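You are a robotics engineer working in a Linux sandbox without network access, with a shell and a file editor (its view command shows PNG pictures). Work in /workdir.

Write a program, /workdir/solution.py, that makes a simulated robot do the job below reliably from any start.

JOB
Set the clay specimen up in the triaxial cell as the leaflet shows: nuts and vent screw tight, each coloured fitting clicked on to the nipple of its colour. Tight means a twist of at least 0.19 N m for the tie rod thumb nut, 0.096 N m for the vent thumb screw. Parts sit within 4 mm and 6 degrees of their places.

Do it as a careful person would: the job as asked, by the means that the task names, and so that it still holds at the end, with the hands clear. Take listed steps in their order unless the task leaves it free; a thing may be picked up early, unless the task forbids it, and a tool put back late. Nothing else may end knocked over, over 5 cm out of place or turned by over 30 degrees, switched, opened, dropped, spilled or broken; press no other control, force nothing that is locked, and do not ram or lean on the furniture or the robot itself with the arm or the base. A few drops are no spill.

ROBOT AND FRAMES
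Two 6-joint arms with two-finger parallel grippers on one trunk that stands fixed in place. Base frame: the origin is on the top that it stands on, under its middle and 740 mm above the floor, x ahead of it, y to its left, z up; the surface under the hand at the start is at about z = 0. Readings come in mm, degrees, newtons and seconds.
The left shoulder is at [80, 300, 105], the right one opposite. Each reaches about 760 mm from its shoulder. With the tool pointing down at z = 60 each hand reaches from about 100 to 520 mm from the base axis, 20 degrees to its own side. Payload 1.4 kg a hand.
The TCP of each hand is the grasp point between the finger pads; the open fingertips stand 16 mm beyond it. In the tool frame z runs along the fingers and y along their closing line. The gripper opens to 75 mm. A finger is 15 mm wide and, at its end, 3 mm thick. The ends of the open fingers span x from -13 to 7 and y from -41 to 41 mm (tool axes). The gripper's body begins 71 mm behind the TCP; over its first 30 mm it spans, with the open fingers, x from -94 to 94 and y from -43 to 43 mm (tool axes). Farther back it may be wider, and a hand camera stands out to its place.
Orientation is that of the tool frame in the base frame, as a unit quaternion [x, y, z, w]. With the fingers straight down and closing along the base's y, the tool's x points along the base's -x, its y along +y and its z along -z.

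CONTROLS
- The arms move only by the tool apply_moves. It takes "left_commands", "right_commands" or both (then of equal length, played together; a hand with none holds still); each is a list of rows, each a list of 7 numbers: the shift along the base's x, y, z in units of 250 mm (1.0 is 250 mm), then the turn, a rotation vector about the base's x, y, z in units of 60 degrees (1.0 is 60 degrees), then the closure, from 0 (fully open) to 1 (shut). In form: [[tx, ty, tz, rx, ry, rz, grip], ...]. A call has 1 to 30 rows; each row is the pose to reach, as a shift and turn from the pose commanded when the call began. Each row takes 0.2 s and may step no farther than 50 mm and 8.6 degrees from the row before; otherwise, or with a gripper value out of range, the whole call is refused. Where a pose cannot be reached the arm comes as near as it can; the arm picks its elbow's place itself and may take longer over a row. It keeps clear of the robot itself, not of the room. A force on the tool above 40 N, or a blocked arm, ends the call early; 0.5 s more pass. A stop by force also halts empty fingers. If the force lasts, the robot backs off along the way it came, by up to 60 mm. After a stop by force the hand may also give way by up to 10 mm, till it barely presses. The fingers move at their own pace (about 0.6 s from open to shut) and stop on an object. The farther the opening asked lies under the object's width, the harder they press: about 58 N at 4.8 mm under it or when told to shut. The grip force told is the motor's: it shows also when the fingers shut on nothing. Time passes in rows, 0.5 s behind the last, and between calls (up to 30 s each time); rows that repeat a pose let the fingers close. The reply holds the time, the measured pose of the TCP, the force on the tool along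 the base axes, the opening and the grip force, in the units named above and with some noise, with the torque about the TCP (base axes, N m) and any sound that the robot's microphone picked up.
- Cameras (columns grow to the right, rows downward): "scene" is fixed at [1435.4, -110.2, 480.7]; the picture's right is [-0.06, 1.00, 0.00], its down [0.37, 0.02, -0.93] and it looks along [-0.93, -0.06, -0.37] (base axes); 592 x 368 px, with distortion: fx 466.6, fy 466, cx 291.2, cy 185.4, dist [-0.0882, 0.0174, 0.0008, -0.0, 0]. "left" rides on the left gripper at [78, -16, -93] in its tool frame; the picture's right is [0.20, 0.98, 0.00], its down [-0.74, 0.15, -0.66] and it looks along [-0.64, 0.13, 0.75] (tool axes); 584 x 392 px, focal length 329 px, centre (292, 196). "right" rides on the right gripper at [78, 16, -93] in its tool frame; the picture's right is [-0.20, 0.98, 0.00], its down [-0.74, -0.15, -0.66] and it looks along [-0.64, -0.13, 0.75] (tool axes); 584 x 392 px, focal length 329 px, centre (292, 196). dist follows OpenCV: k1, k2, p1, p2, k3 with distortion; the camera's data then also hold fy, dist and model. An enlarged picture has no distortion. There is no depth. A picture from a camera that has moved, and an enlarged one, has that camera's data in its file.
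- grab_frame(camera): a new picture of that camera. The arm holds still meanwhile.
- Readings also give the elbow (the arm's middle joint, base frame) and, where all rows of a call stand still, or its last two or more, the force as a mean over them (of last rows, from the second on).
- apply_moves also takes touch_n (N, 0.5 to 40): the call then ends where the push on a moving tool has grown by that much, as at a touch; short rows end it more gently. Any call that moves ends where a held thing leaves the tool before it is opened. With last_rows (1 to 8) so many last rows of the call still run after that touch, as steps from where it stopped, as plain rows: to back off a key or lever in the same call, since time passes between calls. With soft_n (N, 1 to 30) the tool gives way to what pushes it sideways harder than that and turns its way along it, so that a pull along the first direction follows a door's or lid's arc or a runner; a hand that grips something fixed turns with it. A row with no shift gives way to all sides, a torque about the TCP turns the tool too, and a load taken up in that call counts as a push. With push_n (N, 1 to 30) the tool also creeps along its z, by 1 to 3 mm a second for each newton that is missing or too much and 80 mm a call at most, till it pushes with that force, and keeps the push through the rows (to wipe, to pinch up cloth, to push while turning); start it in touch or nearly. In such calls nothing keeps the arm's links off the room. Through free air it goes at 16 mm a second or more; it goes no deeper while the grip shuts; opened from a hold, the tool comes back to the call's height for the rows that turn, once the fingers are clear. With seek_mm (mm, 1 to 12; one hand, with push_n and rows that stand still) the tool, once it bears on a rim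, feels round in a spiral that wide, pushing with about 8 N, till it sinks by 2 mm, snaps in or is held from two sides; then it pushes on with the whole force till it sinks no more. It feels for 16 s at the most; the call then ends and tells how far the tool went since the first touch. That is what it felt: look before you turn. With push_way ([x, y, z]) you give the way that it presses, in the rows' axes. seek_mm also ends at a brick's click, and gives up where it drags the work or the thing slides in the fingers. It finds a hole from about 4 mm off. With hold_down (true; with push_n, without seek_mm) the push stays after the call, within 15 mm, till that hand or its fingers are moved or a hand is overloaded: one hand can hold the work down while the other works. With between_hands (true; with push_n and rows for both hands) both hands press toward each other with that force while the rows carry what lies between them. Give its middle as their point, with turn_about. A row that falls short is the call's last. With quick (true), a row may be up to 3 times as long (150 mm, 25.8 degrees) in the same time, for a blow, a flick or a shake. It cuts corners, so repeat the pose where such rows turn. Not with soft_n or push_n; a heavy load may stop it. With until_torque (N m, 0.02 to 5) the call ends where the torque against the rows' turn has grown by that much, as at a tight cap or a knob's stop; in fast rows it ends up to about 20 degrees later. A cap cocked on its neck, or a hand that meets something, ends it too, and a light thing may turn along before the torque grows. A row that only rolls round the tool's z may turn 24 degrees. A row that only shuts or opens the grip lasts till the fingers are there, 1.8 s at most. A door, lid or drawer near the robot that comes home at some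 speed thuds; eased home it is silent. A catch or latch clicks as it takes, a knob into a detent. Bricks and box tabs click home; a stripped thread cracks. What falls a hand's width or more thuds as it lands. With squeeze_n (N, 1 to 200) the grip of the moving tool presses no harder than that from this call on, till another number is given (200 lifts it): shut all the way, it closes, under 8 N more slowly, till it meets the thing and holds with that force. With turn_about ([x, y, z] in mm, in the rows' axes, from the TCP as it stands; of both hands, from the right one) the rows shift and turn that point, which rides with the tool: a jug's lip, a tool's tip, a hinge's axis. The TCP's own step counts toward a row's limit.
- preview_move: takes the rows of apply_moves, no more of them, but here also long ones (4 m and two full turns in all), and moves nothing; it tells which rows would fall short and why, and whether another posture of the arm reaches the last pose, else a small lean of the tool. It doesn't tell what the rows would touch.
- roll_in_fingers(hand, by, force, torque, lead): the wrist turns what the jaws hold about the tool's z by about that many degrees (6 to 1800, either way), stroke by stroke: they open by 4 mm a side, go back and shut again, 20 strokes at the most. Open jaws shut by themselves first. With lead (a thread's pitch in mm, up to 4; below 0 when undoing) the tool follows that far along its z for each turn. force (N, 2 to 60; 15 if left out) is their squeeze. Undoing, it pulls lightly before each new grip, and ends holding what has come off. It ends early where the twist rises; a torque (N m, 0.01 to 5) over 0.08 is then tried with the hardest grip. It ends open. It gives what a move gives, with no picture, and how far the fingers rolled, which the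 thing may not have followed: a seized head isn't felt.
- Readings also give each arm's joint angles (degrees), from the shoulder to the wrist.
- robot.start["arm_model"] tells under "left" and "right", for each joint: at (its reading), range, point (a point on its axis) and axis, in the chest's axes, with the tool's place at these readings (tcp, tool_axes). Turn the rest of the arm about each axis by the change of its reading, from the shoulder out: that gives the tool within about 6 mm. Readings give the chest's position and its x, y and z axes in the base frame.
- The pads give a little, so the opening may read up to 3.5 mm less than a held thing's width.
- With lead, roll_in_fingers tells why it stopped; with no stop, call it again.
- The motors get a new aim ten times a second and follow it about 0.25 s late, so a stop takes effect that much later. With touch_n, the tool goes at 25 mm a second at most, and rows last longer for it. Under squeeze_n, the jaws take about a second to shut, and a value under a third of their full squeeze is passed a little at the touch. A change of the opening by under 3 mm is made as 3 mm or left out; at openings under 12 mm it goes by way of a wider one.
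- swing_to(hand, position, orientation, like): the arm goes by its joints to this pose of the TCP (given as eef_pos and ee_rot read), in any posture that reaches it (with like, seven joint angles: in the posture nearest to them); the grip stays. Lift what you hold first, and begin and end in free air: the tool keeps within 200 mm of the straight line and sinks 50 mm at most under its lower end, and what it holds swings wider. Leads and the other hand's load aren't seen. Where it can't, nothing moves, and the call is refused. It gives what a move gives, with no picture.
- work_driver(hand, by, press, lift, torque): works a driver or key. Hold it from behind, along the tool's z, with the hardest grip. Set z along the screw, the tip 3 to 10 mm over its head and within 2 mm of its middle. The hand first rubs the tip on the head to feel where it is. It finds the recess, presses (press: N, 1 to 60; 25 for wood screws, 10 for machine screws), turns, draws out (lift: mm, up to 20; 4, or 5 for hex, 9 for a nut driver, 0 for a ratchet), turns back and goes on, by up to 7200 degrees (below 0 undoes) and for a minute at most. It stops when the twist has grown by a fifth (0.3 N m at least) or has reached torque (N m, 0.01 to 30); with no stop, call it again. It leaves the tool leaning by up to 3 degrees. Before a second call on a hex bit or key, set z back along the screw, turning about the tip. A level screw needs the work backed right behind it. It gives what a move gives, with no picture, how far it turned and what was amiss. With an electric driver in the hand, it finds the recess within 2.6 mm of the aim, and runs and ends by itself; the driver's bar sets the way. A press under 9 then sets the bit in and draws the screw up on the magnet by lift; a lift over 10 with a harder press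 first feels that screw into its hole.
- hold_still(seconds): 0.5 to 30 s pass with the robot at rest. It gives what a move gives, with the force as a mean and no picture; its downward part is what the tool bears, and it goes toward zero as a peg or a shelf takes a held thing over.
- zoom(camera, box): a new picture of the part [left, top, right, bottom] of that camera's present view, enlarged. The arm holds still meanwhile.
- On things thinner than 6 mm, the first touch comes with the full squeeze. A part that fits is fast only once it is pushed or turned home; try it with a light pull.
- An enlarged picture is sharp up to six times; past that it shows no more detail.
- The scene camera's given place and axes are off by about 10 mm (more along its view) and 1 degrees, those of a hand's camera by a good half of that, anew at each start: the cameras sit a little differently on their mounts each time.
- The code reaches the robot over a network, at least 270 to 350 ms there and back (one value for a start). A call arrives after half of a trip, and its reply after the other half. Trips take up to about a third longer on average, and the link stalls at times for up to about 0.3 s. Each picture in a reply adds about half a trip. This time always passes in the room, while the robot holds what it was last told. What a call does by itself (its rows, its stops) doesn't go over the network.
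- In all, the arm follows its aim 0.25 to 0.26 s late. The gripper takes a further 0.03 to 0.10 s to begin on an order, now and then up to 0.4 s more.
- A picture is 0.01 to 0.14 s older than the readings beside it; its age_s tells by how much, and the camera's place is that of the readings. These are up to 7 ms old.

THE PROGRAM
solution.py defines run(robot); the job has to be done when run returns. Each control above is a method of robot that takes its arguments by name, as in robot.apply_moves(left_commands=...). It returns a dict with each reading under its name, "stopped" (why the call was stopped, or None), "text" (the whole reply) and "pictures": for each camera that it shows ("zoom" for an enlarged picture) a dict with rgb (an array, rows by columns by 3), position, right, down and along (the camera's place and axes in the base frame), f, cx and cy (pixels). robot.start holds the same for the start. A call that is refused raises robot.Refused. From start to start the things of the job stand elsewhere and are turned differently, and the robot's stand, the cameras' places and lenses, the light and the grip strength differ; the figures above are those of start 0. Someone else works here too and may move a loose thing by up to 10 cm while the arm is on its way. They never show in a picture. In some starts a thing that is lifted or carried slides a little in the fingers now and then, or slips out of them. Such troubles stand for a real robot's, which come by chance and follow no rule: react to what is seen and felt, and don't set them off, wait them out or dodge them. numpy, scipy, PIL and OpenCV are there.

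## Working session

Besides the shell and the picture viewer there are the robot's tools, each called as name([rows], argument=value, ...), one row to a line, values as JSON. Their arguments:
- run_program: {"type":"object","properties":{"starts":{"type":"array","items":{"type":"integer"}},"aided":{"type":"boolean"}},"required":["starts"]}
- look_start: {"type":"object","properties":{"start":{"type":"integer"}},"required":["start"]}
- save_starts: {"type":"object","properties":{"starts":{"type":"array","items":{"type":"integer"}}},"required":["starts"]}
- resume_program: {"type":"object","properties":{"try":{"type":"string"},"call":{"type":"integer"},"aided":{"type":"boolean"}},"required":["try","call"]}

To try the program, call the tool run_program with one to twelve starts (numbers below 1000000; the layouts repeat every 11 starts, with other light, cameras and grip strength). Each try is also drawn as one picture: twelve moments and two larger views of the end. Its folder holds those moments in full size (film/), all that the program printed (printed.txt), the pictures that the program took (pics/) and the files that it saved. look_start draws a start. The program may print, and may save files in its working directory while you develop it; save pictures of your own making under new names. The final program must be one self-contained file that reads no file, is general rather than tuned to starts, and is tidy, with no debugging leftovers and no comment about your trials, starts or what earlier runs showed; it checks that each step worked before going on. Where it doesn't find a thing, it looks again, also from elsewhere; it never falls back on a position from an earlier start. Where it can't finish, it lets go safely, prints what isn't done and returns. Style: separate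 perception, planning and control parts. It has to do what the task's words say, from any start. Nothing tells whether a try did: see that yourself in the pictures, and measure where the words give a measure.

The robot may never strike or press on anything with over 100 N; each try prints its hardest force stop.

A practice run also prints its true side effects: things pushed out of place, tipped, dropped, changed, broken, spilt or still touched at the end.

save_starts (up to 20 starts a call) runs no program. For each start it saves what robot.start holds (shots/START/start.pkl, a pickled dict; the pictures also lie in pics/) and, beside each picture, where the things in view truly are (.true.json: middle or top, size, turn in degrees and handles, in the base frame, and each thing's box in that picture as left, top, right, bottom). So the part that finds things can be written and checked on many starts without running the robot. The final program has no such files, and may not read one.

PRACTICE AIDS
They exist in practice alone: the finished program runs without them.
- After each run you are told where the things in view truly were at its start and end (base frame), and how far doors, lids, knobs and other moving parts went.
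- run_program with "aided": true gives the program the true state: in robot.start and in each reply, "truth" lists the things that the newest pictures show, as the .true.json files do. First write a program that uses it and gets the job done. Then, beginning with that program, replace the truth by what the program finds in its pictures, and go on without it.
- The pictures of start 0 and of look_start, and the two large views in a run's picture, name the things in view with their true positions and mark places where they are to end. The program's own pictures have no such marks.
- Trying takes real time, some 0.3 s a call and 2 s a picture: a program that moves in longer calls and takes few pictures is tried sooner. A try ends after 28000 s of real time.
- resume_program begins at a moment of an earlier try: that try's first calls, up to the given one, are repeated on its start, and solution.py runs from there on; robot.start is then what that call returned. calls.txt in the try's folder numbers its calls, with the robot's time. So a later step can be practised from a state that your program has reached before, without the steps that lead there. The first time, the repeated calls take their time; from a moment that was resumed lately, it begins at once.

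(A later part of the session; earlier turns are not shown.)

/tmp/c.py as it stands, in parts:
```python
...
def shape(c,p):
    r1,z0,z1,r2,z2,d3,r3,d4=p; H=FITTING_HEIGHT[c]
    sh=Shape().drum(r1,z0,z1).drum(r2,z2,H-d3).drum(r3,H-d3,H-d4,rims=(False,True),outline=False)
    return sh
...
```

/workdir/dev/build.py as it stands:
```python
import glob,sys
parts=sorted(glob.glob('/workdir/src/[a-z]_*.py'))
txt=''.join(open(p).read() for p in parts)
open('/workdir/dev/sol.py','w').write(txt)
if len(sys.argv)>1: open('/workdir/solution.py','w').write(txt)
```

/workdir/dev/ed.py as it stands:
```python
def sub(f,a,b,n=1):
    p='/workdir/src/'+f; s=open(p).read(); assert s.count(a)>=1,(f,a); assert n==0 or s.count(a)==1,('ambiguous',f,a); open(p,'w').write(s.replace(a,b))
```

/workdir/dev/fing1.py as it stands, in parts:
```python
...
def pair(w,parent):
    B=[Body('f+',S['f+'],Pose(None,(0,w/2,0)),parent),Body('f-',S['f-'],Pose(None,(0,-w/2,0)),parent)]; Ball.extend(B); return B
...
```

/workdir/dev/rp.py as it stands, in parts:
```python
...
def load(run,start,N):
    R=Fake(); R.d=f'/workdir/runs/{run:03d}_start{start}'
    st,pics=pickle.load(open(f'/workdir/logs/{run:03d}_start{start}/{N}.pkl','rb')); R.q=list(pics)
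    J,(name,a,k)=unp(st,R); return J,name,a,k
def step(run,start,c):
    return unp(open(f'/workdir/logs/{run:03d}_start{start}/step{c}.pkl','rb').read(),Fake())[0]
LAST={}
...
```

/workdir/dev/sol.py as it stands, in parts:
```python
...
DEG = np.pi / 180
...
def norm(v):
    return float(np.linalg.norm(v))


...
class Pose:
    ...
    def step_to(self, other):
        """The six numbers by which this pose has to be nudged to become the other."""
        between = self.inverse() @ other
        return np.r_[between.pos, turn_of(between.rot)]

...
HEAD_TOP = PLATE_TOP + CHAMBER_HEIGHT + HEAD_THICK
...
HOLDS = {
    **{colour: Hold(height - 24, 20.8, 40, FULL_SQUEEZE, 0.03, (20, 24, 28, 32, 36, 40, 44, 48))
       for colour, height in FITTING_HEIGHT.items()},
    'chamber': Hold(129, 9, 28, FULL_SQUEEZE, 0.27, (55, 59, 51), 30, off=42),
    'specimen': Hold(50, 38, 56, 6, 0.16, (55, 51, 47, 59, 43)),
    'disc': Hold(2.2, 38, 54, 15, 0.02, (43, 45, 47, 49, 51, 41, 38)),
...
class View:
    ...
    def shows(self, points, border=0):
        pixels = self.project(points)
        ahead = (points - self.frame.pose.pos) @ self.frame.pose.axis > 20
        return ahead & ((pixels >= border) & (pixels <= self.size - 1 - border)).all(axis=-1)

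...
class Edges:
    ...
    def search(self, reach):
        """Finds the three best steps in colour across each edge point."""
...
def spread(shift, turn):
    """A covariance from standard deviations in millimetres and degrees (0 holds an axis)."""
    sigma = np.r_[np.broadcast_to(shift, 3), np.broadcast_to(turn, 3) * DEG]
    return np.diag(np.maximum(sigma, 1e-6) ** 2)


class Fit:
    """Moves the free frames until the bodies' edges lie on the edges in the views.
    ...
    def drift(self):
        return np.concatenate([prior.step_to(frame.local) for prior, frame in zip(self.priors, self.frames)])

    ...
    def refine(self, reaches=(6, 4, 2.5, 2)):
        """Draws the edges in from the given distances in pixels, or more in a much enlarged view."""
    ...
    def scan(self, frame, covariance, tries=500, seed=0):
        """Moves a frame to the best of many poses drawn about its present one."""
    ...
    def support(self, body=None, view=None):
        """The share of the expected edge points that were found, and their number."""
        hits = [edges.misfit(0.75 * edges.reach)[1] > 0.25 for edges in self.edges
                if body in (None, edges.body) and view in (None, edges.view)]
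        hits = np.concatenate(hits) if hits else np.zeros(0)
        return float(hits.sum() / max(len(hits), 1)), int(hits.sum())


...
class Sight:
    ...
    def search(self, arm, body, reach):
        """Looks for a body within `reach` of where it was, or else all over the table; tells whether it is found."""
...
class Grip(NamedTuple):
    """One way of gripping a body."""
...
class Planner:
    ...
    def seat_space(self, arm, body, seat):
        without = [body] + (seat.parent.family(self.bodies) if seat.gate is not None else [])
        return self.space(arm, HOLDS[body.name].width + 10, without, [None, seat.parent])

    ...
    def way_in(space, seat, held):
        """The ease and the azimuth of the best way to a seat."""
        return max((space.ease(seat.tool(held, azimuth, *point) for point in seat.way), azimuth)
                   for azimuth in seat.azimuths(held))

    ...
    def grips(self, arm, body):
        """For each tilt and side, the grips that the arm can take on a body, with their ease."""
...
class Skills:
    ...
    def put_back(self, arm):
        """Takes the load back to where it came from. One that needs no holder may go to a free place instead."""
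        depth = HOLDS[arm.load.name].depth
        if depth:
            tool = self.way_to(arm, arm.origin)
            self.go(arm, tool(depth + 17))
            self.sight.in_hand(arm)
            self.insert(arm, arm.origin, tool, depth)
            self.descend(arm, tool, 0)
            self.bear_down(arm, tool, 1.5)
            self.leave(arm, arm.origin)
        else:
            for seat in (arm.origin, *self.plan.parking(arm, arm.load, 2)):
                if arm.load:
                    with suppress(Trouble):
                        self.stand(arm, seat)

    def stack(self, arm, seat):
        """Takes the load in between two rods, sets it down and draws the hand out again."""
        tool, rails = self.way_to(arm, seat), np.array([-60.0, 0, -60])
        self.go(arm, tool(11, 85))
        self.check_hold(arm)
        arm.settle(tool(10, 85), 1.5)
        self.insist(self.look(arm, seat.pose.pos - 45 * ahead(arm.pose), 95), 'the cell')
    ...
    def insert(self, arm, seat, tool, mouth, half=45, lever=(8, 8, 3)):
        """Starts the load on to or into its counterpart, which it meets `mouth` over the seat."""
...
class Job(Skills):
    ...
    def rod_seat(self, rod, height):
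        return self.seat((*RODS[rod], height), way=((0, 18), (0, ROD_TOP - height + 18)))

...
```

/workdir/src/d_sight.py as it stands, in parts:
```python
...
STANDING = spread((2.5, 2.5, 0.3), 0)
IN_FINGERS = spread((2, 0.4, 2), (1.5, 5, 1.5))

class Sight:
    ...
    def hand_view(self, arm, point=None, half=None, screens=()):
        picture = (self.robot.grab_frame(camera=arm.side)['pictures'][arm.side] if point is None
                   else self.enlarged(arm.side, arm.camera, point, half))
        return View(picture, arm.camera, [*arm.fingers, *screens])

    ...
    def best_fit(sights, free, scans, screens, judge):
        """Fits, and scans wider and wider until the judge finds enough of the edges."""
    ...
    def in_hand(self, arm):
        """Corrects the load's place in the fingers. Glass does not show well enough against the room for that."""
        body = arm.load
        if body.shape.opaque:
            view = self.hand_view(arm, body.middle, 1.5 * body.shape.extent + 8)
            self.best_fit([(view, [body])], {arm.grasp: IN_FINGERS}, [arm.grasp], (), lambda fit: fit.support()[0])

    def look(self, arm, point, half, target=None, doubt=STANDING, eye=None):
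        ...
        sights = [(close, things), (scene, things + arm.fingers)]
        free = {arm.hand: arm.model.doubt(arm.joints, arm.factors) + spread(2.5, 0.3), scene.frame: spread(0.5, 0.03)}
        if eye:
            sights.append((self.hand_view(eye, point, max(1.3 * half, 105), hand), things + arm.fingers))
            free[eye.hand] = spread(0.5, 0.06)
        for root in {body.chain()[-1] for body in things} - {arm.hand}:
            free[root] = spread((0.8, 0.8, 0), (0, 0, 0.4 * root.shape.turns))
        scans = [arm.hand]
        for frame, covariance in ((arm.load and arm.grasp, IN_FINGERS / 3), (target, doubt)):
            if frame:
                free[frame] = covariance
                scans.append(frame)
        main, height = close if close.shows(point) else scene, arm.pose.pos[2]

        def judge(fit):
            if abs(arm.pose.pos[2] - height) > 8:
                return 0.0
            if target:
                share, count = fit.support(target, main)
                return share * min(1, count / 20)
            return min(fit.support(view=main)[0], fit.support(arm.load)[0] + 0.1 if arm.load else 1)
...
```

```bash
cd /workdir; export OMP_NUM_THREADS=1; cp -r src /tmp/src064; python3 - <<'E'
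import sys; sys.path.insert(0,'dev')
from ed import sub
sub('d_sight.py',"IN_FINGERS = spread((2, 0.4, 2), (1.5, 5, 1.5))","IN_FINGERS = spread((1.2, 0.4, 2), (1.5, 3.5, 1.5))")
sub('d_sight.py','''        body = arm.load
        if body.shape.opaque:
            view = self.hand_view(arm, body.middle, 1.5 * body.shape.extent + 8)
            self.best_fit([(view, [body])], {arm.grasp: IN_FINGERS}, [arm.grasp], (), lambda fit: fit.support()[0])
''','''        if arm.load.shape.opaque:
            self.track(arm, self.hand_view(arm, arm.load.middle, 1.5 * arm.load.shape.extent + 8))

    @staticmethod
    def track(arm, view, screens=()):
        """Fits the load in a view of its own hand's camera.

        Lines of the room can pass for a small part's edges, so a slide is believed only where it fits
        clearly better, and most readily one that goes down.
        """
        start, found = arm.grasp.local, []
        for seed, slide in enumerate((0, 2, 2, 4, 7, 10)):
            arm.grasp.local = start
            doubt = IN_FINGERS + spread((slide / 5, 0, slide), (0, slide, 0))
            fit = Fit([(view, [arm.load])], {arm.grasp: doubt}, screens)
            if slide:
                fit.scan(arm.grasp, doubt, 1200, seed)
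            share = fit.refine((6, 4, 3, 2, 2)).support()[0]
            across, _, up, _, pitch, _ = fit.drift()
            unlikely = 0.02 * abs(across) + 0.035 * max(up, 0) + 0.025 * np.sqrt(max(-up, 0)) + 0.4 * abs(pitch)
            found.append((share - unlikely, arm.grasp.local))
            if found[-1][0] > 0.9:
                break
        merit, local = max(found, key=lambda pair: pair[0])
        arm.grasp.local = local if merit > 0.4 else start
''')
sub('d_sight.py','''        for frame, covariance in ((arm.load and arm.grasp, IN_FINGERS / 3), (target, doubt)):
            if frame:
                free[frame] = covariance
                scans.append(frame)
''','''        if arm.load:
            free[arm.grasp] = spread((1.2, 0.25, 1.2), (0.9, 2.9, 0.9))
            if not arm.load.shape.opaque:
                scans.append(arm.grasp)
            elif close.shows(arm.load.middle):
                self.track(arm, close, things)
        if target:
            free[target] = doubt
            scans.append(target)
''')
E
python3 dev/build.py; cat > dev/h2.py <<'E'
import sys; sys.path.insert(0,'/workdir/dev')
from rp import *
import re,time
np.set_printoptions(precision=1,suppress=True,linewidth=250)
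run=int(sys.argv[1])
def flush():
    global out,big
    if out: print('BIG' if big else 'ok',' '.join(out),flush=True)
    out=[]; big=False
out=[]; big=False
for s in map(int,sys.argv[2:]):
    g=None
    for line in open(f'/workdir/logs/{run:03d}_start{s}/log.txt'):
        if 'close_on' in line and 'True' in line: flush(); g=None; head=line.split()[1:-1]
        m=re.match(r'  (in_hand|look)#(\d+).*grasp',line)
        if not m: continue
        J,name,a,k=load(run,s,int(m[2])); arm=a[0]
        if g is None: g=g0=arm.grasp.local; out=[str(s),*head]
        arm.grasp.local=g; LAST['merit']=1
        getattr(J.sight,name)(*a,**k); d=g.step_to(arm.grasp.local); g=arm.grasp.local; e=g0.step_to(g)
        out.append(f"{name[0]}{m[2]}[{e[0]:.1f},{e[2]:.1f},{e[4]/DEG:.0f}]"+(f"!{LAST['merit']:.2f}" if LAST['merit']<0.7 else ''))
        big|=norm(e[:3])>3 or abs(e[4])>6*DEG or LAST['merit']<.6
    flush()
E
(timeout 570 python3 dev/h2.py 64 341 342 343 344 345 346 347 348 349 350 351 > /tmp/h64.txt 2>&1 & timeout 570 python3 dev/h2.py 63 330 331 332 333 334 335 336 337 338 339 340 > /tmp/h63.txt 2>&1; wait); cat /tmp/h6[34].txt | wc -l; cat /tmp/h6[34].txt | grep -v ^ok | cut -c1-170 | head -60
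```

```text
363
BIG 330 disc az6 t43 i26[0.2,-0.3,-1] i27[0.2,-0.4,-1] l28[-0.5,-0.2,-0] l29[-1.3,-19.8,-0]
BIG 331 specimen az78 t47 i32[2.9,0.9,0] i33[3.1,0.9,1] l34[3.0,0.8,0] l35[3.1,1.3,2]
BIG 333 blue az-30 t28 i7[0.0,-16.8,-8] i8[-0.1,-16.8,-8]
BIG 334 disc az6 t43 i26[3.0,-1.4,-1] i27[1.1,-0.9,0] l28[0.5,-0.8,0] l29[-0.6,-0.6,0]
BIG 334 disc az-6 t49 i38[-2.0,0.7,-0] i39[-2.5,0.8,-0] l40[-2.9,0.8,-0] l41[-3.0,0.9,-1]
BIG 335 chamber az48 t59 i52[0.0,0.0,0] l54[-2.6,0.7,-1] l55[-3.0,0.8,-1]
BIG 335 washer az54 t48 i70[-0.6,0.1,-0] i72[-0.3,-0.3,4] l73[0.4,-1.1,7]
BIG 335 washer az72 t48 i76[-0.1,-1.6,6] i78[-0.8,-0.4,0] l79[-1.4,-0.4,1]
BIG 336 chamber az54 t59 i52[0.0,0.0,0] l54[-0.5,0.7,-2] l55[-3.2,0.7,-1]
BIG 337 chamber az54 t59 i54[0.0,0.0,0] l56[-3.5,0.3,-2] l57[-3.0,0.3,-2]
BIG 337 washer az72 t48 i66[0.1,-0.9,7] i68[-0.0,-0.9,7] l69[-1.4,-0.7,8]
BIG 337 washer az66 t48 i72[-0.2,-0.3,-0] i74[-0.8,-1.8,8] l75[1.1,-1.4,5]
BIG 338 specimen az42 t55 i32[1.1,-1.4,-0] i33[0.1,-2.7,2] l34[0.5,-4.0,3] l35[0.9,-5.8,3]
BIG 338 chamber az60 t59 i52[0.0,0.0,0] l54[-0.4,1.5,-1] l55[-0.6,0.5,-0] l56[-3.8,1.3,-1]
BIG 338 nut az60 t42 i83[0.6,-0.1,-0] i85[0.6,-0.1,-0] l86[3.3,-0.7,-1]
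BIG 338 nut az78 t45 i96[-0.3,0.0,-2] i98[-0.4,-2.3,-2] l99[1.7,-2.6,-1]
BIG 339 disc az6 t43 i26[-0.8,-0.5,-0] i27[-0.2,-0.5,-0] l28[0.5,-0.8,-1] l29[-2.0,-19.7,-0]
BIG 339 washer az66 t38 i72[0.6,-0.8,1] i74[0.8,-0.8,1] l75[3.5,-1.4,0]
BIG 341 disc az6 t43 i26[0.0,-0.4,-0] i27[0.1,-0.4,-0] l28[-0.4,-0.1,-0] l29[-0.5,-18.7,-0]
BIG 341 chamber az48 t59 i52[0.0,0.0,0] l54[-2.9,0.5,-1] l55[-2.5,0.8,-1]
BIG 342 chamber az66 t59 i67[0.0,0.0,0] l69[-1.8,1.6,-0] l70[-4.3,1.1,-0]
BIG 342 washer az54 t48 i82[-0.0,-1.3,6] i84[-0.5,-9.2,10] l85[0.8,-4.0,8]
BIG 342 washer az84 t48 i94[0.1,-0.6,6] i96[0.1,-0.6,6] l97[-1.6,-0.5,7]
BIG 343 chamber az48 t59 i52[0.0,0.0,0] l54[-2.1,-0.6,-1] l55[-3.4,-1.2,-1]
BIG 344 chamber az36 t51 i54[0.0,0.0,0] l56[-2.2,-0.6,-2] l57[-3.0,-1.0,-2]
BIG 345 vent screw az78 t41 i131[-0.5,2.7,-3] i133[-3.1,3.3,-1] l134[-1.6,3.1,-0]
BIG 346 specimen az0 t55 i18[1.7,0.2,-1] i19[3.0,0.5,1]
BIG 347 chamber az54 t59 i52[0.0,0.0,0] l54[0.1,1.1,-1] l55[-2.9,3.7,-1]
BIG 347 washer az72 t48 i76[-0.2,-0.2,-0] i78[-0.5,-0.2,-0] l79[0.6,-3.9,4]
BIG 348 chamber az54 t59 i55[0.0,0.0,0] l57[-1.3,1.3,-1] l58[-4.3,-0.0,-1]
BIG 349 chamber az48 t59 i52[0.0,0.0,0] l54[0.6,1.8,-1] l55[-2.7,0.5,-2]
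BIG 349 washer az72 t38 i64[0.7,-0.5,1] i66[1.0,-0.6,1] l67[3.7,-1.3,0]
BIG 351 ram az78 t45 i21[0.4,-0.4,-1] i22[-0.3,-0.1,-1] l23[-0.4,-0.1,-1] l24[-1.6,0.1,-0] i25[-0.2,-0.3,-2] l26[2.7,-1.7,-0]
```

```bash
cd /workdir; export OMP_NUM_THREADS=1; cat > dev/q10.py <<'E'
import sys; sys.path.insert(0,'/workdir/dev')
from rp import *
import re
for run,s in [(64,k) for k in range(341,351)]:
    txt=open(f'/workdir/logs/{run:03d}_start{s}/log.txt').read()
    c=int(re.search(r'## set_washer\(0,\) try0 t\d+ c(\d+)',txt)[1]); J=step(run,s,c); arm=J.right; o=f'{s%11}: '
    W=[b for b in J.sight.bodies if b.name=='washer']
    H=sol.HOLDS['washer']
    o+='pick '+' '.join('/'.join('%d'%(100*r[0][0] if r else 0) for r in (sol.HOLDS.__setitem__('washer',H._replace(tilts=(26,30,34,38,42,48))) or J.plan.grips(arm,w))) for w in W)+'  put '
    for rod in range(3):
        seat=J.rod_seat(rod,HEAD_TOP); sp=J.plan.seat_space(arm,W[0],seat)
        o+='/'.join('%d'%max(0,100*J.plan.way_in(sp,seat,Grip(W[0],0,t).held)[0]) for t in(26,30,34,38,42,48))+' '
    print(o,flush=True)
E
timeout 500 python3 dev/q10.py
```

```text
0: pick 99/98/98/98/98/98 99/99/99/99/99/99 90/86/91/94/94/97  put 61/63/62/62/62/61 0/0/8/60/62/62 0/35/62/62/62/63 
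1: pick 99/99/99/99/99/99 99/99/99/99/99/99 92/81/82/88/88/91  put 61/62/63/63/62/63 8/62/63/63/62/61 55/63/63/62/63/63 
2: pick 99/99/99/99/99/99 99/98/98/98/98/94 91/93/96/98/98/91  put 61/63/62/62/62/62 31/61/62/62/62/63 38/63/62/62/63/63 
3: pick 99/99/99/99/99/98 99/98/98/98/98/98 92/86/91/93/95/96  put 62/64/62/61/61/63 39/63/63/62/62/62 61/63/62/62/62/62 
4: pick 99/99/98/98/98/98 99/99/99/99/98/98 99/88/83/85/87/87  put 62/63/63/61/62/62 0/49/62/63/63/63 54/62/62/62/62/63 
5: pick 98/98/98/98/98/98 99/99/99/99/99/99 93/85/89/91/94/96  put 62/63/61/62/62/62 36/63/62/62/62/63 55/63/62/62/62/63 
6: pick 99/99/99/99/99/99 98/98/98/98/98/98 88/86/91/93/96/98  put 63/63/62/63/63/63 52/63/62/62/62/63 61/63/62/62/62/61 
7: pick 98/98/98/98/98/98 99/99/99/99/99/99 90/87/91/93/96/99  put 60/62/63/63/63/63 14/60/63/63/63/63 41/62/62/62/62/62 
8: pick 98/98/98/98/98/98 99/99/99/99/99/93 92/95/97/99/99/90  put 55/62/61/63/62/62 0/0/0/27/62/62 0/18/62/63/62/63 
9: pick 99/99/99/99/99/99 99/99/99/99/99/91 93/95/97/99/99/88  put 61/64/63/63/62/63 0/40/62/63/62/62 59/63/63/61/63/63 
```

```bash
cd /workdir; wc -l src/*; ls dev logs | head -150 | tr '\n' ' '; diff -rq src /tmp/src064
```

```text
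   319 src/a_geometry.py
   164 src/b_parts.py
   424 src/d_fit.py
   248 src/d_sight.py
    89 src/e_kin.py
   134 src/f_hand.py
   128 src/g_plan.py
   333 src/g_tasks.py
   233 src/h_arm.py
   333 src/i_skills.py
   359 src/j_job.py
  2764 total
dev: __pycache__ blk.py build.py cal1.py cal10.pkl cal2.py cal21.pkl cal3.py cal4.py cal5.py ch1.py d1.py d2.py d3.py dims.pkl dims.py dims2.py dry.py dry2.py ed.py exp.py f1.py far22.pkl feas.py fing0.py fing1.py fing2.py frozen gen_poses.py gripviews.pkl gv.py h1.py h2.py kin0.py known10.pkl known21.pkl lag2.py lag3.py lag4.py lagplot.py launch.py lg.sh lib.py m1.py m2.py models.pkl mont.py old p1.py p2.py poses.pkl q1.py q10.py q2.py q3.py q4.py q5.py q6.py q7.py q8.py q9.py reach.py rp.py s1.py s2.py s3.py s4.py s5.py s6.py s7.py s8.py show.py slides.py sol.py sv.py sw11.pkl sw12.pkl sw13.pkl sw14.pkl sw15.pkl sw16.pkl sw17.pkl sw18.pkl sw19.pkl sw20.pkl sw21.pkl t_model.py t_model2.py tools.py top.py topv.py tr.pkl tracer.py world10.py  logs: 062_start110 062_start111 062_start119 062_start120 062_start22 062_start221 062_start223 062_start230 062_start26 062_start29 063_start330 063_start331 063_start332 063_start333 063_start334 063_start335 063_start336 063_start337 063_start338 063_start339 063_start340 064_start341 064_start342 064_start343 064_start344 064_start345 064_start346 064_start347 064_start348 064_start349 064_start350 064_start351 lock0 lock1 lock2 Files src/d_sight.py and /tmp/src064/d_sight.py differ
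```

```bash
cd /workdir; cat src/a_geometry.py src/b_parts.py
```

```text
"""Sets a clay specimen up in a triaxial cell with a two-armed robot."""
from contextlib import suppress
from functools import cached_property
from typing import NamedTuple

import cv2
import numpy as np
from scipy.spatial import ConvexHull
from scipy.spatial.transform import Rotation

# =====================================================================================
# Geometry (millimetres; angles in radians unless a name or comment says degrees)
# =====================================================================================
DEG = np.pi / 180
UP = np.array([0.0, 0.0, 1.0])


def rot_x(a):
    c, s = np.cos(a), np.sin(a)
    return np.array([[1, 0, 0], [0, c, -s], [0, s, c]])


def rot_y(a):
    c, s = np.cos(a), np.sin(a)
    return np.array([[c, 0, s], [0, 1, 0], [-s, 0, c]])


def rot_z(a):
    c, s = np.cos(a), np.sin(a)
    return np.array([[c, -s, 0], [s, c, 0], [0, 0, 1]])


def rot_of(vector):
    return cv2.Rodrigues(np.asarray(vector, float))[0]


def turn_of(rot):
    return Rotation.from_matrix(rot).as_rotvec()


def norm(v):
    return float(np.linalg.norm(v))


def unit(v):
    return np.asarray(v, float) / max(norm(v), 1e-12)


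def wrap(angle, period=2 * np.pi):
    return (angle + period / 2) % period - period / 2


def heading(angle):
    return np.array([np.cos(angle), np.sin(angle), 0.0])


def bearing(v):
    return float(np.arctan2(v[1], v[0]))


def ring(radius, height, at=(0, 0), count=8):
    return [radius * heading(2 * np.pi * k / count) + (*at, height) for k in range(count)]


def column(foot, top):
    return np.outer(np.linspace(foot, top, 5), UP)


def grid(*axes):
    return np.stack(np.meshgrid(*axes, indexing='ij'), axis=-1).reshape(-1, len(axes)).astype(float)


def turn_between(a, b):
    """The shortest turn that takes direction a to direction b."""
    axis = np.cross(a, b)
    return unit(axis) * np.arctan2(norm(axis), np.dot(a, b))


class Pose:
    """A rigid transform. a @ b chains two of them; a(points) maps points."""

    def __init__(self, rot=None, pos=(0, 0, 0)):
        self.rot = np.eye(3) if rot is None else np.array(rot, float)
        self.pos = np.array(pos, float)

    def __matmul__(self, other):
        return Pose(self.rot @ other.rot, self.rot @ other.pos + self.pos)

    def __call__(self, points):
        return np.asarray(points, float) @ self.rot.T + self.pos

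    def inverse(self):
        return Pose(self.rot.T, -self.rot.T @ self.pos)

    def shifted(self, shift):
        return Pose(self.rot, self.pos + shift)

    def turned(self, turn, about):
        rot = rot_of(turn)
        return Pose(rot @ self.rot, rot @ (self.pos - about) + about)

    def nudged(self, step):
        """This pose after a small shift and turn (six numbers) along its own axes."""
        return self @ Pose(rot_of(step[3:]), step[:3])

    def step_to(self, other):
        """The six numbers by which this pose has to be nudged to become the other."""
        between = self.inverse() @ other
        return np.r_[between.pos, turn_of(between.rot)]

    @property
    def axis(self):
        return self.rot[:, 2]

    @property
    def yaw(self):
        return bearing(self.rot[:, 0])

    @property
    def lean(self):
        return float(np.arccos(np.clip(self.rot[2, 2], -1, 1)))


def upright(pos, yaw=0.0):
    return Pose(rot_z(yaw), pos)


def between(a, b, share):
    """A pose on the straight way from a to b."""
    return Pose(rot_of(share * turn_of(b.rot @ a.rot.T)) @ a.rot, a.pos + share * (b.pos - a.pos))


def apart(a, b):
    """The distance and the angle in degrees between two poses."""
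    return norm(a.pos - b.pos), norm(turn_of(a.rot @ b.rot.T)) / DEG


class Frame:
    """A pose that may ride on another frame and that a fit may change."""

    def __init__(self, local, parent=None):
        self.local, self.parent = local, parent

    @property
    def pose(self):
        return self.local if self.parent is None else self.parent.pose @ self.local

    def chain(self):
        return [self] + (self.parent.chain() if self.parent else [])

    def attach(self, parent):
        """Makes the frame ride on another one from where it is now."""
        self.local = self.pose if parent is None else parent.pose.inverse() @ self.pose
        self.parent = parent

    def place(self, pose):
        self.local = pose if self.parent is None else self.parent.pose.inverse() @ pose


class Shape:
    """Upright cylinders and convex blocks, with the edges that they show in a picture."""

    def __init__(self, opaque=True, turns=False):
        self.opaque = opaque
        self.turns = turns  # whether a turn about the vertical shows
        self.drums = []   # cylinders: x, y, radius, foot, top, bore
        self.blocks = []  # convex solids: rows of plane equations
        self.rims = []    # level circles: x, y, radius, height
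        self.walls = []   # outlines of cylinders: x, y, radius, foot, top
        self.lines = []   # straight edges: both ends
        self.corners = []  # the blocks' corner points
        self.patches = []  # a colour and points that show it

    def paint(self, colour, points):
        self.patches.append((colour, np.array(points, float)))
        return self

    def drum(self, radius, foot, top, at=(0, 0), rims=(True, True), bore=0.0, outline=True):
        self.drums.append((*at, radius, foot, top, bore))
        if outline:
            self.walls.append((*at, radius, foot, top))
        for height, shown in zip((foot, top), rims):
            if shown:
                self.rim(radius, height, at)
        return self

    def rim(self, radius, height, at=(0, 0)):
        self.rims.append((*at, radius, height))
        return self

    def block(self, corners):
        planes = ConvexHull(corners).equations
        self.blocks.append(np.unique(planes.round(5), axis=0))
        self.corners.append(np.array(corners, float))
        self.turns = True
        return self

    def box(self, low, high, edges=True):
        corners = np.array([[x, y, z] for z in (low[2], high[2]) for x, y in (
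            (low[0], low[1]), (high[0], low[1]), (high[0], high[1]), (low[0], high[1]))], float)
        if edges:
            self.lines += [(corners[4 + i], corners[4 + (i + 1) % 4]) for i in range(4)]
        return self.block(corners)

    def edge_points(self, eye, focal, spacing):
        """Points about `spacing` pixels apart on the edges, with tangents and edge numbers."""
        points, tangents = [], []

        def count(length, middle, least, most):
            return int(np.clip(length * focal / max(norm(middle - eye), 20) / spacing, least, most))

        for x, y, radius, z in self.rims:
            n = count(2 * np.pi * radius, np.array([x, y, z]), 8, 120)
            angle = np.arange(n) * 2 * np.pi / n
            cos, sin = np.cos(angle), np.sin(angle)
            points.append(np.c_[x + radius * cos, y + radius * sin, np.full(n, z)])
            tangents.append(np.c_[-sin, cos, np.zeros(n)])
        lines = list(self.lines)
        for x, y, radius, foot, top in self.walls:
            way = eye - (x, y, eye[2])
            half = np.arccos(min(1.0, radius / max(norm(way), 1e-6)))
            for side in (-1, 1):
                at = radius * heading(bearing(way) + side * half) + (x, y, 0)
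                lines.append((at + foot * UP, at + top * UP))
        for a, b in lines:
            n = count(norm(b - a), (a + b) / 2, 1, 80)
            points.append(a + np.outer((np.arange(n) + 0.5) / n, b - a))
            tangents.append(np.tile(unit(b - a), (n, 1)))
        numbers = np.concatenate([np.full(len(p), i) for i, p in enumerate(points)])
        return np.vstack(points), np.vstack(tangents), numbers

    def hides(self, eye, points, grow):
        """Which points the solids, grown by `grow`, hide from the eye."""
        ray = points - eye
        ray[np.abs(ray) < 1e-9] = 1e-9
        hidden = np.zeros(len(points), bool)
        if not self.opaque:
            return hidden
        square = ray[:, 0] ** 2 + ray[:, 1] ** 2
        for x, y, radius, foot, top, _ in self.drums:
            off = eye[:2] - (x, y)
            middle = -(ray[:, :2] @ off) / square
            room = middle ** 2 - (off @ off - (radius + grow) ** 2) / square
            half = np.sqrt(np.maximum(room, 0))
            a, b = (foot - grow - eye[2]) / ray[:, 2], (top + grow - eye[2]) / ray[:, 2]
            enter = np.maximum(np.maximum(middle - half, np.minimum(a, b)), 0)
            hidden |= enter < np.minimum(np.minimum(middle + half, np.maximum(a, b)), 1)
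        for planes in self.blocks:
            slope = ray @ planes[:, :3].T
            slope[np.abs(slope) < 1e-9] = 1e-9
            cross = (grow - planes[:, :3] @ eye - planes[:, 3]) / slope
            enter = np.maximum(np.where(slope < 0, cross, 0).max(axis=1), 0)
            hidden |= enter < np.minimum(np.where(slope > 0, cross, 1).min(axis=1), 1)
        return hidden

    def distance(self, points):
        """How far the points lie outside the solids (negative inside)."""
        nearest = np.full(len(points), 1e4)
        for x, y, radius, foot, top, bore in self.drums:
            out = np.hypot(points[:, 0] - x, points[:, 1] - y)
            out = np.maximum(out - radius, bore - out) if bore else out - radius
            off = np.maximum(foot - points[:, 2], points[:, 2] - top)
            gap = np.where((out > 0) & (off > 0), np.hypot(out, off), np.maximum(out, off))
            nearest = np.minimum(nearest, gap)
        for planes in self.blocks:
            nearest = np.minimum(nearest, (points @ planes[:, :3].T + planes[:, 3]).max(axis=1))
        return nearest

    @cached_property
    def skin(self):
        """Points a few millimetres apart along the blocks' ridges and round the cylinders."""
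        points = []
        for corners in self.corners:
            faces = ConvexHull(corners).simplices
            for a, b in {tuple(sorted(face[[i, i - 1]])) for face in faces for i in range(3)}:
                points.append(np.linspace(corners[a], corners[b], 2 + int(norm(corners[a] - corners[b]) / 9)))
        for x, y, radius, foot, top, _ in self.drums:
            rows = 2 + int((top - foot) / max(5, radius / 2))
            points += [ring(radius, z, (x, y), 6 + int(radius / 2)) for z in np.linspace(foot, top, rows)]
        points = np.vstack(points)
        return points[np.unique((points / 2).round(), axis=0, return_index=True)[1]]

    @cached_property
    def bounds(self):
        return self.skin.min(axis=0) - 1, self.skin.max(axis=0) + 1

    @cached_property
    def middle(self):
        return (self.bounds[0] + self.bounds[1]) / 2

    @cached_property
    def extent(self):
        return float(np.linalg.norm(self.skin - self.middle, axis=1).max())

    def gap(self, points, limit):
        """The least distance of the points from the solids, if it is under the limit."""
        low, high = self.bounds
        near = points[((points > low - limit) & (points < high + limit)).all(axis=1)]
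        return min(limit, self.distance(near).min()) if len(near) else limit


class Body(Frame):
    """A shape in a place."""

    def __init__(self, name, shape, local, parent=None):
        super().__init__(local, parent)
        self.name, self.shape = name, shape

    @property
    def middle(self):
        return self.pose(self.shape.middle)

    def family(self, bodies):
        """This body and those of the given ones that ride on it."""
        return [self] + [body for body in bodies if self in body.chain()[1:]]


class Trouble(Exception):
    """A step did not work out."""


# =====================================================================================
# The parts. Each has its origin at the middle of its foot and z along its axis.
# =====================================================================================
PLATE_TOP, SPIGOT_TOP, PEDESTAL_TOP, ROD_TOP = 22.0, 29.0, 38.0, 198.0
RODS = [58.0 * heading(a * DEG)[:2] for a in (90, 210, 330)]
NIPPLES = {'yellow': (52.0, -102.0), 'blue': (0.0, -102.0), 'red': (-52.0, -102.0)}
NIPPLE_FOOT, NIPPLE_TOP = 26.5, 39.5
VENT_HOLE = (0.0, -33.0)
HEAD_THICK, BOSS_TOP = 13.0, 35.0
CHAMBER_HEIGHT = 142.0
HEAD_TOP = PLATE_TOP + CHAMBER_HEIGHT + HEAD_THICK
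NUT_SEAT = HEAD_TOP + 3
RAM_FOOT, BOSS_MOUTH = PEDESTAL_TOP + 108, HEAD_TOP - HEAD_THICK + BOSS_TOP
FITTING_HEIGHT = {'yellow': 50.0, 'blue': 34.0, 'red': 34.0}
BOARD_TOP = {'base': PLATE_TOP, 'tray': 8.0, 'rest': 8.0}

# What the base and the two boards carry, and where.
CARRIED = {
    'base': [('rods', (0, 0, 0))],
    'rest': [('disc', (-70, 0, 16)), ('disc', (0, 0, 16)), ('pad', (70, 0, 16))],
    'tray': [*(('nut', (x, 0, 8)) for x in (-60, 0, 60)), *(('washer', (x, -70, 17.3)) for x in (-60, 0, 60)),
             ('ram', (120, 0, 8)), ('vent screw', (120, -70, 12.5))],
}

# Logarithms of red over green, blue over green and brightness, each less that of the table.
COLOURS = {
    'table': (0, 0, 0), 'glass': (-0.03, 0.06, -0.25), 'grey': (0.12, 0.09, 0.05), 'white': (0.14, 0.05, 0.35),
    'steel': (0.12, 0.03, -0.1), 'dark': (0.11, 0.08, -1.0), 'wood': (0.3, -0.27, 0.05), 'brass': (0.3, -0.55, -0.5),
    'clay': (0.62, -0.2, -0.85), 'red': (1.05, -0.02, -0.65), 'blue': (-0.3, 0.52, -0.45),
    'yellow': (0.24, -1.1, -0.3), 'paper': (0.14, 0.04, 0.17),
}


def base_shape():
    """The cell's base, with its origin under the pedestal and the nipples towards -y."""
    shape = Shape().box((-79.7, -135.0, 0), (79.7, 79.7, PLATE_TOP))
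    shape.drum(38.2, PLATE_TOP, SPIGOT_TOP - 2, rims=(True, False))
    shape.drum(18.8, SPIGOT_TOP, PEDESTAL_TOP - 0.3)
    for colour, at in NIPPLES.items():
        shape.rim(15.1, PLATE_TOP, at).drum(8.9, PLATE_TOP, NIPPLE_FOOT - 0.2, at)
        shape.drum(3.8, NIPPLE_FOOT, NIPPLE_TOP - 1.2, at, rims=(False, True))
        shape.paint(colour, ring(12.5, PLATE_TOP + 0.5, at, 6))
    shape.paint('grey', grid((-70, 70), (-70, 0, 70), PLATE_TOP + 0.5))
    return shape.paint('grey', grid((-26, 26), (-125, -70), PLATE_TOP + 0.5)).paint('blue', ring(32, SPIGOT_TOP))


def rods_shape():
    shape = Shape()
    for at in RODS:
        shape.drum(3.85, PLATE_TOP, ROD_TOP - 0.3, at, rims=(True, False))
    return shape


def head_shape():
    shape = Shape(turns=True).drum(69.8, 0.2, HEAD_THICK - 0.2).drum(14.9, HEAD_THICK, BOSS_TOP - 0.3)
    shape.rim(6.1, BOSS_TOP).rim(3.1, HEAD_THICK, VENT_HOLE)
    for at in RODS:
        shape.rim(4.45, HEAD_THICK, at)
    shape.paint('blue', ring(62, HEAD_THICK, count=12)).paint('blue', ring(44, HEAD_THICK))
    return shape.paint('brass', column(24, 28))


def fitting_shape(colour):
    top = FITTING_HEIGHT[colour] - 1.4
    shape = Shape().drum(10.5, 0.2, 14.4).drum(10.5, 15.4, top)
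    shape.drum(8.9, top, top + 1.4, rims=(False, True), outline=False)
    return shape.paint(colour, column(20, top)).paint(colour, ring(8, top, count=6)).paint(colour, ring(8, 19, count=6))


def chamber_shape():
    shape = Shape(opaque=False).drum(45.0, 0, CHAMBER_HEIGHT, bore=39.0).rim(39.0, 0).rim(39.0, CHAMBER_HEIGHT)
    return shape.paint('glass', ring(40, 0)).paint('glass', ring(40, 35)).paint('glass', ring(40, 75))


def tray_shape():
    """The board that carries the washers, nuts, ram and vent screw, with its origin amid the nuts."""
    shape = Shape().box((-88.0, -100.0, 0), (150.0, 30.0, 8.0))
    shape.drum(16.0, 8, 38, (120, 0)).drum(14.0, 8, 19.7, (120, -70))
    return shape.paint('wood', grid((-82, -30, 30, 90, 144), (-94, -35, 24), 8))


def leaflet_shape():
    """The leaning board and the room over its foot, with its face towards -y."""
    corners = [(x, y, z) for x in (-210, 210) for y, z in ((-92, 0), (55, 265), (68, 265), (96, 0))]
    shape = Shape().block(corners)
    shape.lines = [(np.array(corners[a], float), np.array(corners[b], float))
                   for a, b in ((0, 1), (4, 5), (0, 4), (1, 5), (0, 3))]
    shape.paint('paper', [(x, -92 + 0.555 * z, z) for x in (-200, -70, 70, 200) for z in (8, 130, 255)])
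    shape.paint('paper', grid(np.linspace(-200, 200, 6), -88, 8)).paint('paper', grid(-202, (-20, 30, 80), 0))
    return shape.paint('table', grid(np.linspace(-200, 200, 6), -112, 0)).paint('table', grid(-228, (-85, -30, 30, 85), 0))


def rest_shape():
    shape = Shape().box((-100, -30, 0), (100, 30, 8))
    for x in (-70, 0, 70):
        shape.drum(13.0, 8, 16, (x, 0), rims=(True, False))
    return shape.paint('wood', grid((-95, -35, 35, 95), (-24, 24), 8))


SHAPES = {
    'base': base_shape(),
    'rods': rods_shape(),
    'head': head_shape(),
    'chamber': chamber_shape(),
    'disc': Shape().drum(18.9, 0.1, 7.9).paint('grey', ring(14, 8)),
    'specimen': Shape().drum(18.9, 0.2, 75.8).paint('clay', ring(16, 3) + ring(16, 38) + ring(16, 76)),
    'pad': Shape().drum(18.9, 0.2, 13.5).drum(10.7, 13.5, 15.8, rims=(False, True)).paint('white', ring(16, 13.5)),
    'washer': Shape().drum(10.8, 0.1, 2.9).rim(4.7, 3.0).paint('steel', ring(8, 3)),
    'nut': Shape().drum(13.15, 6.1, 15.5).rim(4.4, 16.0).paint('brass', ring(10, 15.5)),
    'ram': Shape().drum(6.0, 0, 76.0, rims=(False, False)).drum(11.0, 76.0, 89.8).paint('steel', column(45, 89)),
    'vent screw': (Shape().drum(6.0, 8.0, 34.0, rims=(False, False)).drum(10.85, 34.0, 44.8)
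                   .paint('dark', ring(8, 44.8))),
    'rest': rest_shape(),
    'leaflet': leaflet_shape(),
    'trunk': Shape().drum(50, 0, 45).drum(24, 45, 900, rims=(False, False), outline=False),
    'tray': tray_shape(),
    **{colour: fitting_shape(colour) for colour in NIPPLES},
}


class Hold(NamedTuple):
    """How a kind of part is gripped."""
    low: float        # height of the pads' lower corners over the part's foot
    width: float      # what lies between the pads
    opening: float
    squeeze: float    # newtons
    weight: float     # kilograms
    tilts: tuple      # of the tool from straight down, in degrees, the best first
    lift: float = 40.0
    off: float = 0.0  # from the part's axis to the grip, along the closing line
    at: tuple = (0.0, 0.0, 0.0)  # where that axis is
    depth: float = 0.0           # by which the part is in or on its holder at first


FULL_SQUEEZE = 200.0
HOLDS = {
    **{colour: Hold(height - 24, 20.8, 40, FULL_SQUEEZE, 0.03, (20, 24, 28, 32, 36, 40, 44, 48))
       for colour, height in FITTING_HEIGHT.items()},
    'chamber': Hold(129, 9, 28, FULL_SQUEEZE, 0.27, (55, 59, 51), 30, off=42),
    'specimen': Hold(50, 38, 56, 6, 0.16, (55, 51, 47, 59, 43)),
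    'disc': Hold(2.2, 38, 54, 15, 0.02, (43, 45, 47, 49, 51, 41, 38)),
    'pad': Hold(6, 38, 54, 15, 0.03, (43, 46, 48, 50, 52, 40, 37)),
    'rest': Hold(9.5, 26, 44, 25, 0.0, (44, 47, 49, 51, 52, 40), 0, at=(70.0, 0.0, 0.0)),
    'head': Hold(16, 30, 50, FULL_SQUEEZE, 0.5, (48, 50, 45, 52, 42)),
    'washer': Hold(-3, 21.6, 36, 20, 0.0, (42, 45, 38, 34, 48, 30), depth=6),
    'nut': Hold(6.5, 26.3, 42, 20, 0.02, (42, 45, 38, 34, 48, 30)),
    'vent screw': Hold(35.5, 20.5, 40, 20, 0.02, (45, 41, 49, 37, 33), depth=7.2),
    'ram': Hold(78.5, 22, 40, 25, 0.1, (45, 49, 41, 53, 37), 50, depth=30),
}


class Thread(NamedTuple):
    """How a nut or screw goes on. Heights are those of its foot over its seat."""
    mouth: float    # where it meets its counterpart
    start: float    # where the thread takes
    pitch: float
    tight: float    # newton metres that the job asks for
    squeeze: float  # newtons with which the fingers give that twist without slipping


THREADS = {'nut': Thread(ROD_TOP - NUT_SEAT, 7.0, 1.25, 0.19, FULL_SQUEEZE), 'vent screw': Thread(8.0, 5.8, 1.0, 0.096, 40)}
TWIST_TO_SPARE = 0.08
```

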